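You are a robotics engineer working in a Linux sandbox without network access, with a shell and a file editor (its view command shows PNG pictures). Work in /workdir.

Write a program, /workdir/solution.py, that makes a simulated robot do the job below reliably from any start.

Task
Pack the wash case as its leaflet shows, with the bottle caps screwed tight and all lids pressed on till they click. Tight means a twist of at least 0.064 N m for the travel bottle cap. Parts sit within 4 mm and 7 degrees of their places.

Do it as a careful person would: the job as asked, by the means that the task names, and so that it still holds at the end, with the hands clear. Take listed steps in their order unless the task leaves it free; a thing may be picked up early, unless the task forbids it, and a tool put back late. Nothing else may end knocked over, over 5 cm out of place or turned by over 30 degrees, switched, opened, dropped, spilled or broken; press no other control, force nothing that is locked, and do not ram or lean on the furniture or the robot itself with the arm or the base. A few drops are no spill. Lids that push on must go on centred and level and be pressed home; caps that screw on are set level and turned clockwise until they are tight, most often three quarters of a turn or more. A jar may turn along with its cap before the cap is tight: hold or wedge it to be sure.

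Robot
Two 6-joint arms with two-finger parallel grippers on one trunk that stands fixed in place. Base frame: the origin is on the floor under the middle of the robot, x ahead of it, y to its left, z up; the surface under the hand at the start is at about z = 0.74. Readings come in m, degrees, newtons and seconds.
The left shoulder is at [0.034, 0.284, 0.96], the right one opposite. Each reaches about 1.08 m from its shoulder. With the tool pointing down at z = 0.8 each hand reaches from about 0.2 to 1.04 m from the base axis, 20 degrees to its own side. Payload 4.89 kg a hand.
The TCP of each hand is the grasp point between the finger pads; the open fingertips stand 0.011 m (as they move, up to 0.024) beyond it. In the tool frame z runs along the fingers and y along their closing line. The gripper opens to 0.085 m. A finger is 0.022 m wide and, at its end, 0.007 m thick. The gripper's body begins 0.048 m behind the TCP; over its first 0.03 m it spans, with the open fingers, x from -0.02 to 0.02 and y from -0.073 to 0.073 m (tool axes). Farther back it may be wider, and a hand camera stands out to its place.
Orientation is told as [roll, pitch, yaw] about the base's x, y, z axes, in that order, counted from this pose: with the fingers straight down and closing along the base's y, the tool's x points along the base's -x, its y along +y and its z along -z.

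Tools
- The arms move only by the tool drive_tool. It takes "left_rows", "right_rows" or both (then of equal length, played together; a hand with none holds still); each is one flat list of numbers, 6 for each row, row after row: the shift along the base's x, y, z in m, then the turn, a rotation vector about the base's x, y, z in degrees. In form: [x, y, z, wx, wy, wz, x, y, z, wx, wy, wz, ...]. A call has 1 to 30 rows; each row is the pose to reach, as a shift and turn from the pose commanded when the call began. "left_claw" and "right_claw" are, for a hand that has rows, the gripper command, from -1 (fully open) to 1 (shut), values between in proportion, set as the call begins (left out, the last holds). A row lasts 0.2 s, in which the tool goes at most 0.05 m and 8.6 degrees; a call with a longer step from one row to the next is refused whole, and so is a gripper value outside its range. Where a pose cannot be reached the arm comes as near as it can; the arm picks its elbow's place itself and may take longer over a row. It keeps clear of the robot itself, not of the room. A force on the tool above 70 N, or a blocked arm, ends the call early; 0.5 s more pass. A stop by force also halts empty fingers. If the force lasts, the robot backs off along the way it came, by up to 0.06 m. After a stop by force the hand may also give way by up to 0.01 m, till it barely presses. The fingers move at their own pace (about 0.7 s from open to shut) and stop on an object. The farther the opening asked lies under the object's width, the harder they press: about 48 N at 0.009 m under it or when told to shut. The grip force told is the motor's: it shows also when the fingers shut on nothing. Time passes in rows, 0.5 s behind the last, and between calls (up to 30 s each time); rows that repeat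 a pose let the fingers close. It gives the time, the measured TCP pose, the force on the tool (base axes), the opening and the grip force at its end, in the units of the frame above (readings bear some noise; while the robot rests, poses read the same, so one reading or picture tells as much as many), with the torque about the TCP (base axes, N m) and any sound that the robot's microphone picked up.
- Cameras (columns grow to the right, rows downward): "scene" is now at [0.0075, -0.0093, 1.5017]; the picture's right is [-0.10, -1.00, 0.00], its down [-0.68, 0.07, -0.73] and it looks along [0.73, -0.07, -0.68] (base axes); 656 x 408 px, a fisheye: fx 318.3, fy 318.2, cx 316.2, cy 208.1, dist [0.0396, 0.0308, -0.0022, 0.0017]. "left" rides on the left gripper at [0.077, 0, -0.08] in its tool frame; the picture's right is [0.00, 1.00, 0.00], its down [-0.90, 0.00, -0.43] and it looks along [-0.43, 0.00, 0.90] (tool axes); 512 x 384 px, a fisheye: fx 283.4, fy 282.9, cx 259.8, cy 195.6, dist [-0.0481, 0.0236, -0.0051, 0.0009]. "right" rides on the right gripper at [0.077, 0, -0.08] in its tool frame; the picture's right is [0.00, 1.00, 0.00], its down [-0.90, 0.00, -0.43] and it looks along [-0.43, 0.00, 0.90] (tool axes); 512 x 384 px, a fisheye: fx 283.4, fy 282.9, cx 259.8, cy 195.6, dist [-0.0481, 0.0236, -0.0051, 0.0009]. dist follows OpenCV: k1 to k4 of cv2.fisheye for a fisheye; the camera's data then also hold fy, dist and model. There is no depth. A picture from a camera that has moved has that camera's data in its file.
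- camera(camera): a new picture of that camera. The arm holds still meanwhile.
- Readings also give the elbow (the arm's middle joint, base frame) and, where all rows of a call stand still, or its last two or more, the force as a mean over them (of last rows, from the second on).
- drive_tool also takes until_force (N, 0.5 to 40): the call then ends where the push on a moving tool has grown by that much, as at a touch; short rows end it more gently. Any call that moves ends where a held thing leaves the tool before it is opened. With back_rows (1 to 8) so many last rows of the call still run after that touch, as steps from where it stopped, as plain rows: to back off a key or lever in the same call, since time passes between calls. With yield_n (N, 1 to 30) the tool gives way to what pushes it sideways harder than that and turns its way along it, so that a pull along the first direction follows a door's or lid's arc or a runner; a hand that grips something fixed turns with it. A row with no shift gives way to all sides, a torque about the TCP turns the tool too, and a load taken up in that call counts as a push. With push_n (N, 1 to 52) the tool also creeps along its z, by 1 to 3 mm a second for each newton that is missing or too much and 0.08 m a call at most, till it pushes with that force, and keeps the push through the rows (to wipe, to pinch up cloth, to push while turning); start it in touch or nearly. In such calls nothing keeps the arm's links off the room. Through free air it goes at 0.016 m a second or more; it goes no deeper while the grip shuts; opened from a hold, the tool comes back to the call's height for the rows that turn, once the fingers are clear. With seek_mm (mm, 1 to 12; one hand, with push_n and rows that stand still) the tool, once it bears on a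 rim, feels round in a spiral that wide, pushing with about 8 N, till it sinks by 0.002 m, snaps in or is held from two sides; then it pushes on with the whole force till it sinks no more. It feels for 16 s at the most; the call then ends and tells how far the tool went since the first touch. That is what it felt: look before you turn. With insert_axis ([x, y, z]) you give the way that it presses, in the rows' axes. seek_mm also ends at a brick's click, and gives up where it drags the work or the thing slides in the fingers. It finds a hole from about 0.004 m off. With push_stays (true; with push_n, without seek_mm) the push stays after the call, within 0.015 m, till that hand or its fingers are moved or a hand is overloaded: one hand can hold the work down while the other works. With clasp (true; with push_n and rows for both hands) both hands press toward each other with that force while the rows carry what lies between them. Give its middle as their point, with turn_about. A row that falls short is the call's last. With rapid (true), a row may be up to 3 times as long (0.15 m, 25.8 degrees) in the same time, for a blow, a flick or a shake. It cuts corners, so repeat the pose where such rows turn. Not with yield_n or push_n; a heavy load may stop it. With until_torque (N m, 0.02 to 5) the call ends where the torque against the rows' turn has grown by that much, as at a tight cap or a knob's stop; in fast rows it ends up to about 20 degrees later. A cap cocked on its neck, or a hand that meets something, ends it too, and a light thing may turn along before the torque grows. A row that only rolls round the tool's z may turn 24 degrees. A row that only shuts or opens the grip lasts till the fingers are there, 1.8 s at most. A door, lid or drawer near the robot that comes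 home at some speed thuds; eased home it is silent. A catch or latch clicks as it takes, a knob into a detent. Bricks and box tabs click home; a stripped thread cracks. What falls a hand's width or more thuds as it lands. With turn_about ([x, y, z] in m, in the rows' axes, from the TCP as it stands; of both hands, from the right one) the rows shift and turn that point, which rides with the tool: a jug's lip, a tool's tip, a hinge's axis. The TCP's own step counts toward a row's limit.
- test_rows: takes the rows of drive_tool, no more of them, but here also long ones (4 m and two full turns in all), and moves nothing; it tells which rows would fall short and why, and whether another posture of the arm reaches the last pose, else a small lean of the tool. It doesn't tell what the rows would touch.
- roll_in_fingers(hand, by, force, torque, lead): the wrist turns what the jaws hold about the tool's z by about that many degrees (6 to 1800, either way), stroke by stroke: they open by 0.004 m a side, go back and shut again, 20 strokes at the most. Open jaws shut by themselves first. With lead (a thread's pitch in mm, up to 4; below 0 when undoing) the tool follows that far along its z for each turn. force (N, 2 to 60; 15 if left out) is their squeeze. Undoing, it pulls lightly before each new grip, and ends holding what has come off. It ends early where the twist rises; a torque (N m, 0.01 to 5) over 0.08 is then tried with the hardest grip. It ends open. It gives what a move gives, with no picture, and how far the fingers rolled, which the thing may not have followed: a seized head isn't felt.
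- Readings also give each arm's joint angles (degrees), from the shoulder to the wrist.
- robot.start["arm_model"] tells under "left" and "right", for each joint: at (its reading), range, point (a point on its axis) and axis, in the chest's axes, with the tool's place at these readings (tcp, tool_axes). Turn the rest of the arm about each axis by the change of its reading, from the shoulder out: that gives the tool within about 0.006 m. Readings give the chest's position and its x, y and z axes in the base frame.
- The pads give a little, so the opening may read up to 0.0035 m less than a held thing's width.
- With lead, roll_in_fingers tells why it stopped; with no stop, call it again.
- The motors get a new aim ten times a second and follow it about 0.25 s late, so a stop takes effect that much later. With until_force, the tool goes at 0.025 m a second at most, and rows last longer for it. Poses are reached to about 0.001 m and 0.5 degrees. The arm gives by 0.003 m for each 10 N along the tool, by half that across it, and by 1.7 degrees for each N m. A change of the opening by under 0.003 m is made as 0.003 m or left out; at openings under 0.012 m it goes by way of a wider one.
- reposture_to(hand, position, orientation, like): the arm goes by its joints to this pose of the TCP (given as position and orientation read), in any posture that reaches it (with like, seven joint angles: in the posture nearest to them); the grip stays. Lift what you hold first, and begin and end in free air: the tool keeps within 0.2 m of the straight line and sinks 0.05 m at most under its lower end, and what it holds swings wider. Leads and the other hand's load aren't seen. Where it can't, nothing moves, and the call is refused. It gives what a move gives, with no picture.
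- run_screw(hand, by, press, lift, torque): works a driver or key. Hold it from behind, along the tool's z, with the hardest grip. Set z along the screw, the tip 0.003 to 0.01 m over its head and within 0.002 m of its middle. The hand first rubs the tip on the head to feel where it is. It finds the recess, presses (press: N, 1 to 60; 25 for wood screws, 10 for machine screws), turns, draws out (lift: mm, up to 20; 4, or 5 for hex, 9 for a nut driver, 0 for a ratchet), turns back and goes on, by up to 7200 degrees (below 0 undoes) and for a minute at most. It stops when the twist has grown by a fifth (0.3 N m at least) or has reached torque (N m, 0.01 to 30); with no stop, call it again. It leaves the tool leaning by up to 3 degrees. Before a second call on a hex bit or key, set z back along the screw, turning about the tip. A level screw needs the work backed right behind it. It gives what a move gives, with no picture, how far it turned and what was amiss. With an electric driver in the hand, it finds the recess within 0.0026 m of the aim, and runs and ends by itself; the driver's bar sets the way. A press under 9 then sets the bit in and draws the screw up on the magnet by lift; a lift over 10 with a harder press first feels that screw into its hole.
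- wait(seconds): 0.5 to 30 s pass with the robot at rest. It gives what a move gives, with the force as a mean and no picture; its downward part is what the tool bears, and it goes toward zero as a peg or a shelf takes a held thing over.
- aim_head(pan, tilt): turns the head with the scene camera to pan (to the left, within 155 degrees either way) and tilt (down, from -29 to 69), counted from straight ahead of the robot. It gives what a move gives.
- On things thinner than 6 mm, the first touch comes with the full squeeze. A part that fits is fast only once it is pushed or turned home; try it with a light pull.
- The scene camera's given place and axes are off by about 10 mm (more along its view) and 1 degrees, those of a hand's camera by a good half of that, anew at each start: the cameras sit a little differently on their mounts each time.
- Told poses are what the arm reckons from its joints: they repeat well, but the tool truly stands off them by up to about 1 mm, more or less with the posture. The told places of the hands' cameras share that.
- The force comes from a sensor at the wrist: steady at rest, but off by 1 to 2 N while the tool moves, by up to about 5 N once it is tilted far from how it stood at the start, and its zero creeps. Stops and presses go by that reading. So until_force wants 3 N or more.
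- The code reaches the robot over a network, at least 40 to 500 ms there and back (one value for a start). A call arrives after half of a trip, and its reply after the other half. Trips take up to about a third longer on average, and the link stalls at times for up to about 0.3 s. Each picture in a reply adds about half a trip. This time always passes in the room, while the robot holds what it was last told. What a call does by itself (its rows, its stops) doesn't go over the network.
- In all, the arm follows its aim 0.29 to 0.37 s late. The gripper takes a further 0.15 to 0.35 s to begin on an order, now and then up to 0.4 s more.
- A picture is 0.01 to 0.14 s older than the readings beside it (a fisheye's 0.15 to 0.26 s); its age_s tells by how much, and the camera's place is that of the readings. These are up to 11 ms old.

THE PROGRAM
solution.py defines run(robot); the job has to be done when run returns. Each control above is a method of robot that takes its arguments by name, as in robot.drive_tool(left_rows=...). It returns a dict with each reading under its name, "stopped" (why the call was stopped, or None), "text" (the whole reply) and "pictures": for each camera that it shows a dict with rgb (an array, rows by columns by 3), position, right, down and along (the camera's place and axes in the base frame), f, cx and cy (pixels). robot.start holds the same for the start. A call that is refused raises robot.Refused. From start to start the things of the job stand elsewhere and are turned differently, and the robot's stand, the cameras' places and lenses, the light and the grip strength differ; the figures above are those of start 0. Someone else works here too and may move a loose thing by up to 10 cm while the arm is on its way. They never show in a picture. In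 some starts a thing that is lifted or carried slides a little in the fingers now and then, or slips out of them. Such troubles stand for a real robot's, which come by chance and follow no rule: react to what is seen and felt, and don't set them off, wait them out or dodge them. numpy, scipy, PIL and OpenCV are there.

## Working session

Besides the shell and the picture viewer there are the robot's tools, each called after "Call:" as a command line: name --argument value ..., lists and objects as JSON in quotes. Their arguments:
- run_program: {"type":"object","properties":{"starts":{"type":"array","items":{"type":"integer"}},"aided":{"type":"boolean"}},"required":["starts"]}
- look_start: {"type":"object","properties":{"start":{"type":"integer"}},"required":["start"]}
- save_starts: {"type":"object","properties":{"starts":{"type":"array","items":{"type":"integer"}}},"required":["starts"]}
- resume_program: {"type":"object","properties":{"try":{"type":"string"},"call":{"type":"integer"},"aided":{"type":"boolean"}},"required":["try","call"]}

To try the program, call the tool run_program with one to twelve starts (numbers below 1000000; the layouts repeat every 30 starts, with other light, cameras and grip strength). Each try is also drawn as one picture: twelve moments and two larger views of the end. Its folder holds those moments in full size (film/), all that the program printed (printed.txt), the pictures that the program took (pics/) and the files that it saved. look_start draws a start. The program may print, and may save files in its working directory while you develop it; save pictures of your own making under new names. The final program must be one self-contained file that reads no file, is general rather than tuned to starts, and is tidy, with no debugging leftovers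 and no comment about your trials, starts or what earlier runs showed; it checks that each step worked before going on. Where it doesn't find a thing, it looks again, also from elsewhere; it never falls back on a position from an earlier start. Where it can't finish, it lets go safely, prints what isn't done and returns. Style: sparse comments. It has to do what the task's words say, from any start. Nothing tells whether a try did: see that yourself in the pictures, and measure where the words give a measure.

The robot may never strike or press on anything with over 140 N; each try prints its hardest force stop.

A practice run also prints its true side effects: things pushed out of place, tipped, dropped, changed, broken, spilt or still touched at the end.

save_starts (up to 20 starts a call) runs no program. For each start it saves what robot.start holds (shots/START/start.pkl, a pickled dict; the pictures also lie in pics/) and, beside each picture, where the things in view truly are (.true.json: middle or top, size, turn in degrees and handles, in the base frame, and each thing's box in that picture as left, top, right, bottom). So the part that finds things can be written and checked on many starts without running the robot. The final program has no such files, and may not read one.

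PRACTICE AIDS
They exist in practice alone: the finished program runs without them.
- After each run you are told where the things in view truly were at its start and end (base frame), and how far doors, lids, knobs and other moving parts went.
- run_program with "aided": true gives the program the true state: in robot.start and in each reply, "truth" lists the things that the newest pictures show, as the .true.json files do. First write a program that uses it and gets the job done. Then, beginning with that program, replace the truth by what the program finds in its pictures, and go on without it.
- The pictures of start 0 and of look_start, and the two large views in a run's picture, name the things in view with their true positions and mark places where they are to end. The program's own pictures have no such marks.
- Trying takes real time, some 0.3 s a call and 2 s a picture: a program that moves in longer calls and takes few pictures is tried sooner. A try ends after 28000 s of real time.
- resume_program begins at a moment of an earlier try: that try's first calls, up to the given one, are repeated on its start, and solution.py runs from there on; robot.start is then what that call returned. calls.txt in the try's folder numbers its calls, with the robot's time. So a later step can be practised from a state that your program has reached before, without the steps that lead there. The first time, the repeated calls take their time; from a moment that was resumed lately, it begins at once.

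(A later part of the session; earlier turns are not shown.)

```bash
cd /workdir/dev; cat src/50_hand.py src/55_plan.py
```

```text
# ---------------------------------------------------------------- moving a hand

class Hand:
    """One arm: its readings, the pose it was last told, and moves that keep clear of things."""

    def __init__(self, job, name):
        self.job, self.name, self.side = job, name, 1 if name == "left" else -1
        self.aim = self.pose
        self.mount = self.told_mount = inverse(self.pose) @ told_pose(job.robot.start["pictures"][name])
        self.calibrated = False
        self.parked = False

    def read(self, key):
        return np.asarray(self.job.reading[f"{self.name}_{key}"], float)

    @property
    def pose(self):
        return tool_pose(self.read("position"), *self.read("orientation")[::-1])

    @property
    def opening(self):
        return round(float(np.clip(self.read("grip_width"), 0, 0.085)), 4)

    @property
    def wrench(self):
        return np.r_[self.read("contact_force"), self.read("ft_torque")]

    @property
    def load(self):
        return next((thing for thing in self.job.world.things if thing.parent is self), None)

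    def holds(self, hold):
        return self.read("grasp_force") > 6 and abs(self.opening / MM - hold.width) < 4.5

    def load_points(self):
        return put(self.load.local, self.load.kind.points[::2]) if self.load else None

    def drive(self, poses, opening=None, free=True, **options):
        """Plays tool poses as rows; tells whether it got through without a stop."""
        steps = [(start, end[:3, 3] - start[:3, 3], turn_between(start, end))
                 for start, end in zip([self.aim, *poses], poses)]
        poses = [nudged(start, share * shift, share * turn) for start, shift, turn in steps
                 for share in np.linspace(0, 1, int(max(norm(shift) / 0.048, norm(turn) / 8.4)) + 2)[1:]]
        while poses:
            rows = []
            while poses and len(rows) < 180 and norm(turn_between(self.aim, poses[0])) < 170:
                last = poses.pop(0)
                rows += [*(last[:3, 3] - self.aim[:3, 3]), *turn_between(self.aim, last)]
            order = {f"{self.name}_rows": [float(value) for value in rows], **options}
            if opening is not None:
                order[f"{self.name}_claw"] = float(np.clip(1 - 2 * opening / 0.085, -1, 1))
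            self.job.note(self.job.robot.drive_tool(**order))
            if self.job.reading["stopped"]:
                self.aim = self.pose
                return False
            self.aim = last
        if free:
            miss, twist = self.pose[:3, 3] - self.aim[:3, 3], turn_between(self.aim, self.pose)
            share = 0.3 if norm(miss) < 1.5 * MM and norm(twist) < 1 else 1.0
            self.aim = nudged(self.aim, share * miss, share * twist)
        return True

    def between(self, start, goal, step=0.04):
        """Rows from one pose to another, turning the way that the wrist's range allows."""
        ends = np.array([np.r_[pose[:3, 3], posture(self.side, pose).yaw, tool_angles(pose)[1:]]
                         for pose in (start, goal)])
        change = ends[1] - ends[0]
        count = int(max(norm(change[:3]) / step, (abs(change[3]) + norm(change[4:])) / 8.2)) + 1
        return [tool_pose(row[:3], *row[3:]) for row in np.linspace(*ends, count + 1)[1:]]

    def go(self, goal, step=0.04, rest=0, **options):
        return self.drive(self.between(self.aim, goal, step) + [goal] * rest, **options)

    def grip(self, opening, free=True):
        self.drive([self.aim] * 5, opening, free)

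    def push(self, force, poses=None, **options):
        """Presses straight down; the arm is then told a deeper pose than `aim` till it is free again."""
        return self.drive(poses or [self.aim] * 6, free=False, push_n=force, insert_axis=[0, 0, -1], **options)

    def raised(self, poses, opening, load=None):
        """The poses, lifted till hand and load pass over everything on the table."""
        points, radii = hand_points(opening, load)
        lowest = (put(poses, points)[..., 2] - radii).min(-1)
        return lifted(poses, np.maximum(self.job.world.skyline() - lowest, 0))

    def route(self, goal):
        world, load = self.job.world, self.load_points()
        hubs = put(world.table, np.array([(-0.36, 0.08 * self.side, 0.0), (-0.45, -0.15, 0.0)]))
        ways = [[goal]]
        for hub in hubs:
            for early, late in ((0, 0.3), (0.3, 0), (0.3, 0.3), (0, 0.6), (0.6, 0), (0.6, 0.6), (1, 1)):
                for rise in (0, 0.04, 0.08):
                    ways.append([shifted(pose, share * (hub - pose[:3, 3]) * (1, 1, 0) + rise * (share > 0) * UP)
                                 for pose, share in ((self.aim, early), (goal, late))] + [goal])
        best, least = None, np.inf
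        for way in ways:
            rows = []
            for start, end in zip([self.aim] + way, way):
                rows += self.between(start, end)
            rows = [*self.raised(np.array(rows[:-1] or rows), self.opening, load), goal]
            cost = world.crowding(self, np.array([self.aim] + rows), self.opening, load, margin=4 * MM)
            if np.isinf(cost[0]):
                cost[:3] = np.minimum(cost[:3], 9)
            if cost.max() < min(cost[0], 5) + cost[-1] + 1.5:
                return rows
            if cost.max() < least:
                best, least = rows, cost.max()
        if best is None:
            raise Trouble(f"the {self.name} hand finds no clear way")
        return best

    def travel(self, goal, opening=None):
        self.parked = False
        self.rise()
        if not self.drive(self.route(goal) + [goal] * 2, opening):
            raise Trouble(f"the {self.name} hand was stopped on its way")

    def rise(self, rest=0):
        high = self.raised(self.pose, self.opening, self.load_points())
        if high[2, 3] - self.pose[2, 3] > 4 * MM:
            self.go(lifted(self.aim, high[2, 3] - self.aim[2, 3]), 0.02, rest)

    def park(self):
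        if not self.parked:
            spots = np.array([tool_pose((x, y * self.side, 1.03), 0)
                              for x, y in ((0.42, 0.27), (0.36, 0.22), (0.42, 0.2), (0.3, 0.18))])
            self.travel(spots[self.job.world.crowding(self, spots, 0.085).argmin()])
            self.parked = True

    def viewpoint(self, target, distance, turn=0.0):
        """A free pose from which the camera sees the target from about this side and distance."""
        outward = unit((target - (0.06, 0.42 * self.side, 0)) * (1, 1, 0))
        heading = np.degrees(np.arctan2(outward[1], outward[0]))
        eye = np.array([0.077, 0, -0.08]) + distance * unit(np.array([-0.22, 0, 1]))
        options = np.array([(swing, lean) for swing in (0, 20, -20, 40, -40, 70, -70) for lean in range(0, 56, 8)])
        poses = np.array([frame(target, lean * np.cross(outward, UP)) @ tool_pose((0, 0, 0), heading + turn + swing)
                          @ frame(-eye) for swing, lean in options])
        poses = self.raised(poses, self.opening, self.load_points())
        cost = self.job.world.crowding(self, poses, self.opening, self.load_points())
        cost += (options[:, 0] / 40) ** 2 + (options[:, 1] / 25) ** 2
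        return poses[cost.argmin()] if np.isfinite(cost.min()) else None

    def picture(self):
        return View(self.job.robot.camera(camera=self.name)["pictures"][self.name], self)
# ---------------------------------------------------------------- choosing hands and grips

TILTS = sorted(range(-48, 49, 6), key=abs)
YAWS = np.array([upright(yaw=yaw) for yaw in range(0, 360, 10)])


@dataclass
class Plan:
    """Which hand takes a part, and how: the tool's pose in the part's frame."""
    hand: Hand
    hold: Hold
    grasp: np.ndarray
    cost: float


def wide(hold):
    return min(hold.width + 14, 85) * MM


def ajar(hold):
    return min(hold.width + 4.5, 85) * MM


def turns(kind):
    return YAWS[::18] if kind.oblong else YAWS


def work_cost(hand, poses, opening, load=None, ignore=None):
    """The cost of coming down to each tool pose from above, and of leaving it again."""
    world = hand.job.world
    cost = world.crowding(hand, poses, opening, ignore=ignore)
    fine = np.isfinite(cost)
    high = hand.raised(poses[fine], opening, load)
    cost[fine] += world.crowding(hand, high, opening, ignore=ignore)
    cost[fine] += world.crowding(hand, lifted(poses[fine], 0.015), opening, ignore=ignore) / 2
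    camera_low = np.maximum(-poses[:, 2, 0], 0)
    across_body = np.maximum(-hand.side * poses[:, 1, 3] - 0.1, 0)
    return cost + (camera_low / 0.25) ** 2 + (across_body / 0.2) ** 2


def best_placing(hand, part, hold, local, goals):
    """The cheapest of the goal poses for a part that sits at `local` in the hand, and its cost."""
    load = put(local, part.kind.points[::2])
    cost = work_cost(hand, goals @ inverse(local), ajar(hold), load, part)
    return goals[cost.argmin()], cost.min()


def plan_transfer(hands, part, goals):
    best = Plan(None, None, None, np.inf)
    for tilt in TILTS:
        for hand in hands:
            for hold in part.kind.holds:
                cost = (tilt / 14) ** 2 + hold.cost + 0.7 * hand.parked
                if cost >= best.cost:
                    continue
                grasps = np.array([grasp(hold, yaw_of(turn), tilt) for turn in turns(part.kind)])
                loads = put(inverse(grasps), part.kind.points[::2])
                for group in ([0], [1]) if part.kind.oblong else (slice(None),):
                    picking = work_cost(hand, part.pose @ grasps[group], wide(hold), loads[group][0])
                    chosen = grasps[group][picking.argmin()]
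                    if cost + picking.min() < best.cost:
                        total = cost + picking.min() + best_placing(hand, part, hold, inverse(chosen), goals)[1]
                        if total < best.cost:
                            best = Plan(hand, hold, chosen, total)
    return best if best.hand else None


def plan_stroke(hands, cap):
    """A hand, its tilt, and the tool yaws from and to which it can turn the cap in one go."""
    hold = CAP.holds[0]
    best, least = None, np.inf
    for tilt in TILTS[:9]:
        for hand in hands:
            poses = cap.pose @ YAWS[::-1] @ grasp(hold, 0, tilt)
            cost = hand.job.world.crowding(hand, poses, ajar(hold) + 4 * MM, ignore=cap)
            wrists = posture(hand.side, poses).wrist
            for first in np.flatnonzero(work_cost(hand, poses, wide(hold), ignore=cap) < 12):
                order = np.roll(np.arange(len(poses)), -first)
                going = (cost[order[1:]] < 6) & (np.abs(np.diff(wrists[order])) < 40)
                steps = np.argmin(np.r_[going, False])
                total = (tilt / 10) ** 2 + 120 / max(steps, 1) + 0.7 * hand.parked + cost[order[:steps + 1]].mean()
                if steps >= 4 and total < least:
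                    best, least = (hand, inverse(cap.pose) @ poses[first], 10 * steps), total
        if least < 6:
            break
    return best


def plan_press(hands, lid):
    """A hand, and its pose with the edge of the shut fingertips on the middle of the lid."""
    best, least = None, np.inf
    for tilt in TILTS:
        for hand in hands:
            cost = (tilt / 10) ** 2 + 1.5 * hand.parked
            if cost < least:
                edge = frame((11 * MM * np.sign(tilt), 0, -tip_reach(0)))
                poses = YAWS @ tool_pose((0, 0, lid.kind.height), 0, tilt) @ edge
                cost += work_cost(hand, lid.pose @ poses, 0.0, ignore=lid)
                if cost.min() < least:
                    best, least = (hand, poses[cost.argmin()]), cost.min()
    return best
```

```bash
cd /workdir/dev; cat src/60_job.py; cat x_debug.py; cat build.sh
```

```text
# ---------------------------------------------------------------- the job

# The twist at which a cap counts as tight, well above the 0.064 N m asked, and the push that holds its bottle.
TIGHT_TWIST, WEDGING_PUSH = 0.095, 20


class Job:
    def __init__(self, robot):
        self.robot, self.reading = robot, robot.start
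        self.sounds = ""
        things = {"wash case": Thing("wash case", CASE)}
        for name, kind, host, seat in PACKING:
            things[name] = Thing(name, kind, things[host], seat)
        self.case, *self.parts = things.values()
        self.world = World(list(things.values()))
        self.hands = [Hand(self, "right"), Hand(self, "left")]

    def note(self, reading):
        self.reading = reading
        self.sounds += "".join(line for line in reading["text"].splitlines() if "heard" in line)

    def use(self, hand):
        for other in self.hands:
            if other is not hand:
                other.park()

    # ------------------------------------------------------------ looking

    def view_of(self, hand, target, distance, turn=0.0):
        """A picture of the target, in a list that is empty if the hand cannot get there."""
        pose = hand.viewpoint(target, distance, turn)
        if pose is None:
            return []
        self.use(hand)
        hand.travel(pose)
        return [hand.picture()]

    def survey(self):
        world, pictures = self.world, self.robot.start["pictures"]
        first = [View(pictures["scene"])] + [View(pictures[hand.name], hand) for hand in self.hands]
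        for pan in (0, -45, 45, None):
            world.table = find_table(first)
            if world.table is not None:
                break
            if pan is None:
                raise Trouble("the table is not in sight")
            self.note(self.robot.aim_head(pan=pan, tilt=40))
            first.append(View(self.robot.camera(camera="scene")["pictures"]["scene"]))
        world.leaflet = find_leaflet(first, world.table)
        views = []
        for hand in self.hands:
            views += self.calibrate(hand, first)
            world.table = find_table(views + first[:len(views) < 8], world.table)
        world.leaflet = find_leaflet(views, world.table)
        world.search(views)

    def calibrate(self, hand, first):
        """Finds how the hand's camera sits on its mount, from pictures of the case; gives them."""
        world, case = self.world, self.case
        spots = [(-0.1, 0.3), (0.08, 0.3)] if hand.side > 0 else [(0.03, -0.2), (-0.1, -0.33)]
        for attempt in range(4):
            hand.mount, hand.calibrated = hand.told_mount, False
            far = [view for x, y in spots for view in self.view_of(hand, (world.table @ upright(x, y))[:3, 3], 0.33)]
            guesses = world.candidates(CASE, far if attempt else first + far, 1) or [world.table]
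            near = self.view_of(hand, guesses[0][:3, 3] + CASE.height * UP, 0.31)
            guesses = [guess @ turn for guess in world.candidates(CASE, near, 1) for turn in turns(CASE)] if near else []
            fits = [world.measure(case, near, np.array([15, 15, 6, 1, 1, 6]), guess, reach=10) for guess in guesses]
            if not any(found.sure for found in fits):
                continue
            pose = max(fits, key=lambda found: found.matched).pose
            pose = upright(*pose[:2, 3], TABLE, yaw_of(pose))
            for turn in (-100, 0, 100):
                near += self.view_of(hand, pose[:3, 3] + CASE.height * UP, 0.21, turn)
            for views, reach in ((near, 24), (near + far, 8)):
                masks = [world.fingers(view) for view in views]
                pose = fit(CASE, pose, views, masks, ROUGHLY, reach=reach, calibrate=True).pose
                hand.calibrated = True
            checks = [world.measure(case, [view], FIXED, pose, reach=2) for view in near]
            if len(near) >= 3 and all(check.sure for check in checks):
                return far + near
        raise Trouble(f"the {hand.name} camera does not find the wash case")

    def find(self, *wanted):
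        """Looks round for things that are missing: the wanted ones, and those not looked for yet."""
        world = self.world
        lacking = [thing for thing in world.missing() if thing in wanted or not thing.sought]
        spots = [(thing.last_seen, 0.3, 0) for thing in lacking if thing.last_seen is not None]
        spots += [((world.table @ upright(x, y))[:3, 3], distance, turn) for distance, turn in ((0.3, 0), (0.25, 110))
                  for x, y in ((-0.14, 0.33), (0.1, 0.35), (-0.14, 0), (-0.14, -0.33), (0.1, -0.33))]
        for target, distance, turn in spots:
            if all(thing.local is not None for thing in lacking):
                break
            hand = max(self.hands, key=lambda hand: 9 * bool(hand.load) + hand.side * target[1] - 0.15 * hand.parked)
            for view in self.view_of(hand, target, distance, turn):
                world.observe(view)
        for thing in lacking:
            thing.sought = True
        for thing in wanted:
            if thing.pose is None:
                raise Trouble(f"the {thing.name} is not to be found")

    def look(self, hand, *wanted):
        """Takes a picture and updates what it shows; a wanted thing must not have moved far."""
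        before = [thing.pose for thing in wanted]
        view = hand.picture()
        if hand.load:
            self.check_load(hand, view)
        self.world.observe(view, wanted)
        for thing, pose in zip(wanted, before):
            if thing.pose is None or norm(put(thing.pose, thing.kind.points) - put(pose, thing.kind.points)).max() > 0.012:
                raise Moved(f"the {thing.name} has moved")
        return view

    def check_load(self, hand, view):
        """Makes sure that the part is still held, and follows it if it slides in the fingers."""
        part = hand.load
        if not hand.holds(part.hold):
            part.lose()
            raise Trouble(f"the {part.name} slipped out of the fingers")
        slid = part.imprint.follow(view, part.local)
        if slid is not None:
            before, after = (self.world.measure(part, [view], FIXED, hand.pose @ local, reach=2, lenient=True)
                             for local in (part.local, slid))
            if after.share > before.share:
                part.local = slid

    # ------------------------------------------------------------ carrying

    def homes(self, part):
        return lifted(part.home @ turns(part.kind), (part.seat.loose + 1) * MM)

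    def free_spots(self, part, around):
        """Poses on the table, near a point, at which the part stands clear of everything."""
        world = self.world
        grid = plan_grid(world.table, TABLE_SIZE, 0.025, TABLE).reshape(-1, 3)
        grid = grid[world.on_table(grid, 0.7 * part.kind.radius + 0.02)]
        gap = world.room_gap(grid)
        for thing in world.standing():
            if thing is not part:
                gap = np.minimum(gap, thing.kind.distance(put(inverse(thing.pose), grid + 0.01 * UP)))
        grid = grid[np.argsort(norm(grid - around) + 9 * np.maximum(part.kind.radius + 0.025 - gap, 0))[:6]]
        return np.array([upright(*spot) @ turn for spot in grid for turn in YAWS[::3]])

    def pick(self, part, plan):
        hand, hold = plan.hand, plan.hold
        self.use(hand)
        hand.travel(hand.raised(part.pose @ plan.grasp, wide(hold)), wide(hold))
        for height in (part.kind.height + (12 - hold.tips) * MM, 0):
            self.look(hand, part)
            low = part.pose @ plan.grasp
            if np.isinf(work_cost(hand, low[None], wide(hold))[0]):
                raise Moved(f"something stands in the way of the {part.name}")
            hand.go(lifted(low, hand.aim[2, 3] - low[2, 3]))
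            if not hand.go(lifted(low, height), 0.005, rest=2, until_force=7):
                raise Trouble(f"the fingers met something beside the {part.name}")
        hand.grip((hold.width - part.kind.squeeze) * MM, free=False)
        if not hand.holds(hold):
            hand.grip(wide(hold))
            part.lose()
            raise Trouble(f"the fingers missed the {part.name}")
        view = hand.picture()
        part.hold = hold
        part.set(part.pose, hand)
        part.local[1, 3] -= put(part.local, np.array([[0, 0, (hold.tips + 5) * MM]]))[0, 1]
        found = self.world.measure(part, [view], GRIPPED, reach=5)
        if found.share > 0.4:
            part.set(found.pose, hand)
        part.imprint = Imprint(part, view, self.world.fingers(view))

    def release(self, hand, parent):
        part = hand.load
        part.set(part.pose, parent)
        hand.aim = hand.pose if self.reading["stopped"] else hand.aim
        hand.grip(ajar(part.hold), free=False)

    def set_down(self, hand, goals):
        """Puts the held part on the table, at the best of the goals."""
        part = hand.load
        goal, cost = best_placing(hand, part, part.hold, part.local, goals)
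        if np.isinf(cost):
            raise Trouble(f"there is no place to put down the {part.name}")
        hand.travel(hand.raised(goal @ inverse(part.local), hand.opening, hand.load_points()))
        self.look(hand)
        low = goal @ inverse(part.local)
        if hand.go(lifted(low, 0.008), 0.005, until_force=5):
            hand.go(lifted(low, -0.006), 0.0015, free=False, until_force=5)
        self.release(hand, None)
        part.set(goal)
        hand.rise(rest=2)
        self.look(hand)

    def place(self, hand):
        """Sets the held part into its place; where it lands on a rim, lifts it and tries beside."""
        part = hand.load
        seat, guess = part.seat, Centring(part)
        self.find(self.case)
        goal, cost = best_placing(hand, part, part.hold, part.local, self.homes(part))
        if np.isinf(cost):
            raise Trouble(f"the {part.name} cannot be put in as it is held")
        turn = upright(yaw=yaw_of(inverse(part.home) @ goal))

        def tool_at(height):
            return lifted(guess.apply(part.home @ turn) @ inverse(part.local), height * MM)

        hand.travel(shifted(hand.raised(tool_at(0), hand.opening, hand.load_points()), peek(tool_at(0))))
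        self.look(hand, self.case)
        if np.isinf(work_cost(hand, tool_at(seat.loose + 1)[None], ajar(part.hold), ignore=part)[0]):
            raise Moved(f"something stands in the way of the {part.name}")
        hand.go(hand.raised(tool_at(0), hand.opening, hand.load_points()))
        for _ in range(8):
            if not hand.go(tool_at(seat.rim + 24), 0.012, rest=2):
                raise Trouble(f"the {part.name} met something above its place")
            self.refine(part.host, self.look(hand, self.case))
            hand.go(tool_at(seat.rim + 4), 0.005, rest=2, until_force=6)
            hand.go(tool_at(seat.rim + 2.5), rest=1)
            free = hand.wrench
            hand.go(tool_at(seat.rim - 3.5), 0.0015, rest=3, free=False)
            felt = hand.wrench - free
            if felt[2] < 3.5 or seat.rim - 3.5 < seat.loose + 2:
                hand.go(tool_at(seat.loose - 3.5), 0.0015, rest=1, free=False, until_force=5)
                if part.pose[2, 3] < part.home[2, 3] + (seat.loose + min(2.2, seat.rim)) * MM:
                    self.release(hand, part.host)
                    part.local = inverse(part.host.pose) @ lifted(part.home @ turn, bool(seat.fasten) * seat.loose * MM)
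                    return
            guess.blocked(felt, part.home[2, 3] + seat.rim * MM - hand.pose[2, 3], part.pose[:3, 3] - hand.pose[:3, 3])
            hand.go(lifted(hand.aim, 0.01), 0.005)
        raise Trouble(f"the {part.name} does not go in")

    def refine(self, thing, view):
        """Measures a thing in its place more closely; tells how well it matched."""
        found = self.world.measure(thing, [view], SEATED, reach=4)
        if found.sure:
            thing.set(found.pose, thing.parent)
        return found

    def bring(self, part):
        hand = next((hand for hand in self.hands if hand.load is part), None)
        if hand is None:
            self.find(self.case, part)
            plan = plan_transfer(self.hands, part, self.homes(part))
            if plan is None:
                self.stage(part)
            hand = plan.hand
            if part.kind is CASE_LID:
                # In the hand it will hide the case, so the case is measured first, from where the hand will be.
                goal, _ = best_placing(hand, part, plan.hold, inverse(plan.grasp), self.homes(part))
                self.use(hand)
                hand.travel(hand.raised(goal @ plan.grasp, wide(plan.hold)), wide(plan.hold))
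                self.look(hand, self.case)
            self.pick(part, plan)
        try:
            self.place(hand)
        except Trouble as trouble:
            if hand.load and hand.holds(part.hold) and not isinstance(trouble, Moved):
                self.set_down(hand, self.free_spots(part, part.middle))
            raise
        hand.rise(rest=2)
        if self.refine(part, self.look(hand, self.case)).absent:
            part.lose()
            raise Trouble(f"the {part.name} is not in its place")

    def stage(self, part):
        """Moves a part that no grip can take straight to its place to where both hands reach it well."""
        spots = self.free_spots(part, (self.world.table @ upright(-0.2, -0.1 if part.middle[1] < 0 else 0.15))[:3, 3])
        plan = plan_transfer(self.hands, part, spots)
        if plan is None:
            raise Trouble(f"the {part.name} cannot be gripped where it is")
        self.pick(part, plan)
        self.set_down(plan.hand, spots)
        raise Moved(f"the {part.name} is to be gripped anew")

    # ------------------------------------------------------------ fastening

    def screw(self, cap):
        """Turns the cap stroke by stroke, pressing down to wedge the bottle, till the twist stops it twice."""
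        plan = plan_stroke(self.hands, cap)
        if plan is None:
            raise Trouble(f"no hand can turn the {cap.name}")
        hand, grip, span = plan
        hold = CAP.holds[0]
        self.use(hand)
        hand.travel(hand.raised(cap.pose @ grip, wide(hold)), wide(hold))
        self.refine(cap, self.look(hand, self.case))
        if not hand.go(cap.pose @ grip, 0.005, rest=2, until_force=7):
            raise Trouble(f"the fingers met something beside the {cap.name}")

        def turning(by):
            held = inverse(cap.pose) @ hand.aim
            return [cap.pose @ upright(yaw=-angle) @ held for angle in np.linspace(0, by, int(abs(by) / 8) + 2)[1:]]

        turned = stops = 0
        while turned < 1100:
            hand.grip(0.0, free=False)
            if not hand.holds(hold):
                hand.grip(wide(hold))
                cap.lose()
                raise Trouble(f"the fingers missed the {cap.name}")
            first, angle = hand.pose, 0
            while angle < span - 15 and stops < 2:
                hand.push(WEDGING_PUSH)
                stops += not hand.push(WEDGING_PUSH, turning(span - angle), until_torque=TIGHT_TWIST)
                angle = (10 - yaw_of(hand.pose @ inverse(first))) % 360 - 10
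            turned += angle
            hand.push(1)
            cap.set(lifted(cap.pose, hand.pose[2, 3] - first[2, 3]), cap.parent)
            hand.grip(ajar(hold) + 4 * MM)
            if stops == 2:
                if cap.pose[2, 3] > cap.home[2, 3] + 2.2 * MM:
                    raise Trouble(f"the {cap.name} binds before it is down")
                cap.set(cap.home, cap.parent)
                return
            hand.drive(turning(-angle))
            hand.go(cap.pose @ grip, rest=2)
        raise Trouble(f"the {cap.name} does not get tight")

    def press(self, lid):
        """Presses the lid's middle with the shut fingers, harder each time, till it clicks."""
        plan = plan_press(self.hands, lid)
        if plan is None:
            raise Trouble(f"no hand can press the {lid.name}")
        hand, touch = plan
        self.use(hand)
        hand.travel(hand.raised(lid.pose @ touch, 0.0), 0.0)
        self.look(hand, self.case)
        if hand.go(lifted(lid.pose @ touch, 0.006), 0.005, until_force=6):
            hand.go(lifted(lid.pose @ touch, -0.006), 0.0015, free=False, until_force=5)
        for force in (20, 32, 43, 52, 52):
            if "snap" not in self.sounds:
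                hand.push(force)
        height = hand.pose[2, 3] - (lid.pose @ touch)[2, 3]
        hand.go(lifted(hand.aim, 0.035), 0.01)
        if "snap" not in self.sounds or height > 2.5 * MM:
            raise Trouble(f"the {lid.name} does not click home")
        lid.set(lifted(lid.pose, lid.home[2, 3] - lid.pose[2, 3]), lid.host)

    # ------------------------------------------------------------ the whole

    def pack(self, part):
        for attempts_left in reversed(range(8)):
            try:
                if part.parent is not part.host:
                    self.sounds = ""
                    self.bring(part)
                if part.seat.fasten:
                    self.find(self.case)
                    (self.screw if part.seat.fasten == "screw" else self.press)(part)
                part.done = True
                return
            except (Trouble, self.robot.Refused) as trouble:
                print(f"{trouble}; {'trying again' if attempts_left else 'giving up'}")
                if not attempts_left:
                    raise

    def finish(self):
        """Puts down whatever is still held, and takes the hands out of the way."""
        for hand in sorted(self.hands, key=lambda hand: hand.parked):
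            try:
                if hand.load:
                    self.set_down(hand, self.free_spots(hand.load, hand.load.middle))
                hand.park()
            except (Trouble, self.robot.Refused) as trouble:
                print(trouble)


def peek(tool):
    """A level shift that lets the camera of a tilted hand see past the part that it holds."""
    return -0.08 * max(tool[2, 0], 0) * unit(tool[:3, 0] * (1, 1, 0))


class Centring:
    """Where a part's place is likeliest to be, against where it was seen, given the tries that met a rim."""

    def __init__(self, part):
        steps = np.arange(-3, 3.1, 0.25)
        grid = np.meshgrid(steps, steps, steps[::2] if part.kind.oblong else [0.0])
        self.offsets = np.stack(grid, -1).reshape(-1, 3)
        self.belief = (1 + (norm(self.offsets * (1, 1, 1.5)) / 0.8) ** 2) ** -2.0
        self.radius, self.covers = part.kind.radius, bool(part.seat.fasten)

    @property
    def best(self):
        return self.offsets[self.belief.argmax()]

    def apply(self, pose):
        x, y, round_ = self.best * MM
        return shifted(pose @ upright(yaw=np.degrees(round_ / self.radius)), (x, y, 0))

    def blocked(self, wrench, rim_height, foot):
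        force, torque = wrench[:3], wrench[3:]
        away = self.offsets - self.best
        self.belief *= 1 - 0.92 * np.exp(-(norm(away) / 0.75) ** 4)
        if force[2] > 3:
            contact = (np.array([-torque[1], torque[0]]) + rim_height * force[:2]) / force[2] - foot[:2]
            towards = contact / max(norm(contact), 0.012) * (1 if self.covers else -1)
            self.belief *= 1 + 0.75 * unit(away[:, :2]) @ towards


def run(robot):
    job = Job(robot)
    try:
        job.survey()
        for part in job.parts:
            job.pack(part)
    except (Trouble, robot.Refused) as trouble:
        print(f"Stopped: {trouble}.")
    if job.world.leaflet is not None:
        job.finish()
    left = [part.name for part in job.parts if not part.done]
    print("Not done: " + ", ".join(left) + "." if left else "The wash case is packed and shut.")
# ================= debug wrappers (not part of the final program)
import os, pickle, time, traceback, copy, json
np.set_printoptions(precision=2, suppress=True, linewidth=220)
CFG = json.load(open('/workdir/dev/cfg.json')) if os.path.exists('/workdir/dev/cfg.json') else {}
LOG = open('log.txt', 'w')
class G: job = None; calls = 0; truth = {}; pics = 0; last_truth = None
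def log(*a):
    t = G.job.reading['time_s'] if G.job else 0
    print(f'[{G.calls:4d} {t:6.1f}]', *a, file=LOG, flush=True)
_print = print
def print(*a, **k):
    if 'file' in k: return _print(*a, **k)
    _print(f'[{G.calls}]', *a); log('PRINT', *a)
class Spy:
    def __init__(s, r): s.r = r; s.start = r.start; s.Refused = r.Refused
    def __getattr__(s, name):
        f = getattr(s.r, name)
        def call(**k):
            try: out = f(**k)
            except s.Refused as e:
                G.calls += 1; log('REFUSED', name, e); raise
            G.calls += 1
            if name == 'camera':
                G.last_pic = out['pictures'][k['camera']]; G.last_truth = out.get('truth')
            elif name == 'drive_tool':
                h = 'left' if 'left_rows' in k else 'right'
                R = np.reshape(k[h + '_rows'], (-1, 6))
                o = {a: b for a, b in k.items() if 'rows' not in a and a != 'insert_axis'}
                heard = [l for l in out['text'].splitlines() if 'heard' in l or 'short' in l or 'slid' in l or 'left the' in l]
                log(f"  {h[0]} n{len(R)} d{R[-1][:3]*1e3} w{R[-1][3:]}", ' '.join(f'{a[-6:]}={b:.3g}' for a, b in o.items()),
                    '-> p', np.round(np.array(out[h + '_position']) * 1e3, 1), 'o', np.array(out[h + '_orientation']), 'F', np.array(out[h + '_contact_force']),
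                    'T', np.round(out[h + '_ft_torque'], 3).tolist(), f"g{out[h+'_grip_width']*1e3:.1f}/{out[h+'_grasp_force']:.0f}", out['stopped'] or '', *heard)
            return out
        return call
def tname(t):
    n = t.name
    if n.endswith("cap"): return 'travel bottle cap'
    if n.endswith("pot's lid"): return 'cream pot lid'
    return {'soap': 'guest soap', 'soap dish': 'travel soap dish'}.get(n, n)
def terr(t):
    if t.pose is None or not G.last_truth: return None
    c = put(t.pose, UP[None] * t.kind.height / 2)[0]
    T = [u for u in G.last_truth if u['name'] == tname(t) and 'centre' in u]
    if not T: return None
    u = min(T, key=lambda u: norm(np.array(u['centre']) - c))
    e = (c - u['centre']) * 1e3
    if norm(e) > 60 and t.kind.colour == 'white': return None
    return np.r_[e, (yaw_of(t.pose) - u.get('yaw', 0) + 90) % 180 - 90] if t.kind.oblong else e
def state(job):
    idx = lambda p: None if p is None else ('hand', job.hands.index(p)) if isinstance(p, Hand) else ('thing', job.world.things.index(p))
    return dict(things=[dict({k: v for k, v in vars(t).items() if k not in ('kind', 'host', 'seat', 'parent', 'hold', 'imprint')}, imprint=t.imprint and vars(t.imprint) if isinstance(t.parent, Hand) else None, parent=idx(t.parent),
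                             hold=None if t.hold is None else t.kind.holds.index(t.hold)) for t in job.world.things],
                hands=[{k: v for k, v in vars(h).items() if k != 'job'} for h in job.hands],
                world={k: v for k, v in vars(job.world).items() if k != 'things'}, sounds=job.sounds,
                reading={k: v for k, v in job.reading.items() if k not in ('pictures', 'arm_model')})
def restore(job, s):
    s = copy.deepcopy(s)
    for t, d in zip(job.world.things, s['things']):
        p = d.pop('parent'); h = d.pop('hold'); im = d.pop('imprint', None); vars(t).update(d)
        if im: t.imprint = Imprint.__new__(Imprint); vars(t.imprint).update(im)
        t.parent = None if p is None else (job.hands if p[0] == 'hand' else job.world.things)[p[1]]
        t.hold = None if h is None else t.kind.holds[h]
    for h, d in zip(job.hands, s['hands']): vars(h).update(d)
    vars(job.world).update(s['world']); job.sounds = s['sounds']; job.reading = s['reading']
def wrap_method(cls, name, before=None, after=None):
    f = getattr(cls, name)
    def g(self, *a, **k):
        if before: before(self, *a, **k)
        r = f(self, *a, **k)
        if after: after(self, r, *a, **k)
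        return r
    setattr(cls, name, g)
def keep_picture(hand, view):
    pic = dict(G.last_pic); pic['rgb'] = np.asarray(pic['rgb'], np.uint8)
    os.makedirs('v', exist_ok=True)
    pickle.dump(dict(pic=pic, hand=hand.name, state=state(hand.job), truth=G.last_truth), open(f'v/{G.calls:04d}.pkl', 'wb'))
    log('picture', hand.name)
wrap_method(Hand, 'picture', after=keep_picture)
def after_observe(w, r, view, wanted=()):
    s = []
    for t in w.things:
        e = terr(t)
        if t.local is None: s.append(f'{t.name}:LOST')
        elif e is not None and (norm(e[:3]) > 2.5 or isinstance(t.parent, Hand) or t.kind is CASE): s.append(f'{t.name}:{e}')
    log('   errs', ' '.join(s))
wrap_method(World, 'observe', after=after_observe)
def after_measure(w, r, thing, views, give, guess=None, **k):
    if guess is None and (thing.parent is not None or not r.sure or thing.kind is CASE):
        d = inverse(thing.pose) @ r.pose
        if r.shown: log(f'   fit {thing.name} give{give[0]} {r.matched}/{r.shown}={r.share:.2f} move', (r.pose[:3, 3] - thing.pose[:3, 3]) * 1e3, turn_between(thing.pose, r.pose))
wrap_method(World, 'measure', after=after_measure)
for _n in ('pick', 'place', 'screw', 'press', 'set_down', 'stage', 'find', 'calibrate', 'finish', 'unscrew', 'take_off'):
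    if hasattr(Job, _n):
        def _b(self, *a, _n=_n, **k):
            log('==', _n, *[getattr(x, 'name', '') or (f'{x.hand.name} {x.hold} angles {tool_angles(x.grasp)} cost {x.cost:.1f}' if isinstance(x, Plan) else '') for x in a])
        wrap_method(Job, _n, before=_b)
def after_follow(im, r, view, local):
    if r is not None: log('   SLID?', (r[:3, 3] - local[:3, 3]) * 1e3, turn_between(local, r))
wrap_method(Imprint, 'follow', after=after_follow)
def before_pack(job, part):
    log('######## pack', part.name, 'cpu', round(time.process_time()))
    pickle.dump(state(job), open(f'state{G.calls}.pkl', 'wb'))
    if CFG.get('until') == part.name: raise Trouble('debug stop')
wrap_method(Job, 'pack', before=before_pack)
_init = Job.__init__
def init(self, robot):
    if CFG.get('resume'): robot.start = dict(robot.start, pictures={k: dict(position=[0,0,0],right=[1,0,0],down=[0,1,0],along=[0,0,1]) for k in ('left','right')})
    _init(self, robot); G.job = self
Job.__init__ = init
if CFG.get('resume'):
    def survey(job):
        restore(job, pickle.load(open(CFG['resume'], 'rb')))
        G.calls = int(CFG['resume'].split('state')[-1][:-4])
    Job.survey = survey
    _pack = Job.pack
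    Job.pack = lambda job, part: None if part.done else _pack(job, part)
G.rel = {}
def cap_rel(truth, name):
    b = [u for u in truth if u['name'] == name]; caps = [u for u in truth if u['name'] == 'travel bottle cap']
    if not b or not caps: return None
    c = min(caps, key=lambda u: norm(np.array(u['centre'][:2]) - b[0]['centre'][:2]))
    return c['yaw'] - b[0]['yaw'] if norm(np.array(c['centre'][:2]) - b[0]['centre'][:2]) < 0.01 else None
def before_screw(job, cap):
    if G.last_truth: G.rel[cap.host.name] = cap_rel(G.last_truth, cap.host.name)
wrap_method(Job, 'screw', before=before_screw)
def verdict(robot):
    truth = robot.camera(camera='scene').get('truth')
    if not truth: return ''
    pickle.dump(truth, open('end_truth.pkl', 'wb'))
    c = [u for u in truth if u['name'] == 'wash case']
    if not c: return 'case unseen'
    poses = {'wash case': upright(*c[0]['centre'][:2], TABLE, c[0]['yaw'])}; bad = []
    for t in G.job.parts:
        poses[t.name] = poses[t.host.name] @ frame(MM * np.array([t.seat.x, t.seat.y, t.seat.z]))
        want = put(poses[t.name], UP[None] * t.kind.height / 2)[0]
        T = [u for u in truth if u['name'] == tname(t)]
        if not T: bad.append(t.name + ':unseen'); continue
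        e = min(((np.array(u['centre']) - want) * 1e3 for u in T), key=norm)
        if norm(e[:2]) > 2.8 or abs(e[2]) > 0.75: bad.append(f'{t.name}:{np.round(e, 1)}')
    caps = [None if r is None or cap_rel(truth, n) is None else int((r - cap_rel(truth, n)) % 360 + 360) for n, r in G.rel.items()]
    return f"VERDICT {'BAD ' + ' '.join(bad[:4]) if bad else 'ok'} caps {caps}"
_run = run
def run(robot):
    try: _run(Spy(robot))
    except Exception:
        log(traceback.format_exc()); raise
    v = verdict(robot); log(v)
    _print('time', G.job.reading['time_s'], 'calls', G.calls, 'cpu', round(time.process_time()), v)
#!/bin/bash
cd /workdir/dev
python3 - "$@" <<'PY'
import glob,sys
parts=[open(f).read().strip('\n') for f in sorted(glob.glob('src/*.py'))]
src='\n\n\n'.join(parts)+'\n'
open('sol.py','w').write(src)
if len(sys.argv)>1:
    extra=''.join('\n\n'+open(f).read() for f in sys.argv[1:] if f!='final')
    open('../solution.py','w').write(src+extra)
PY
```

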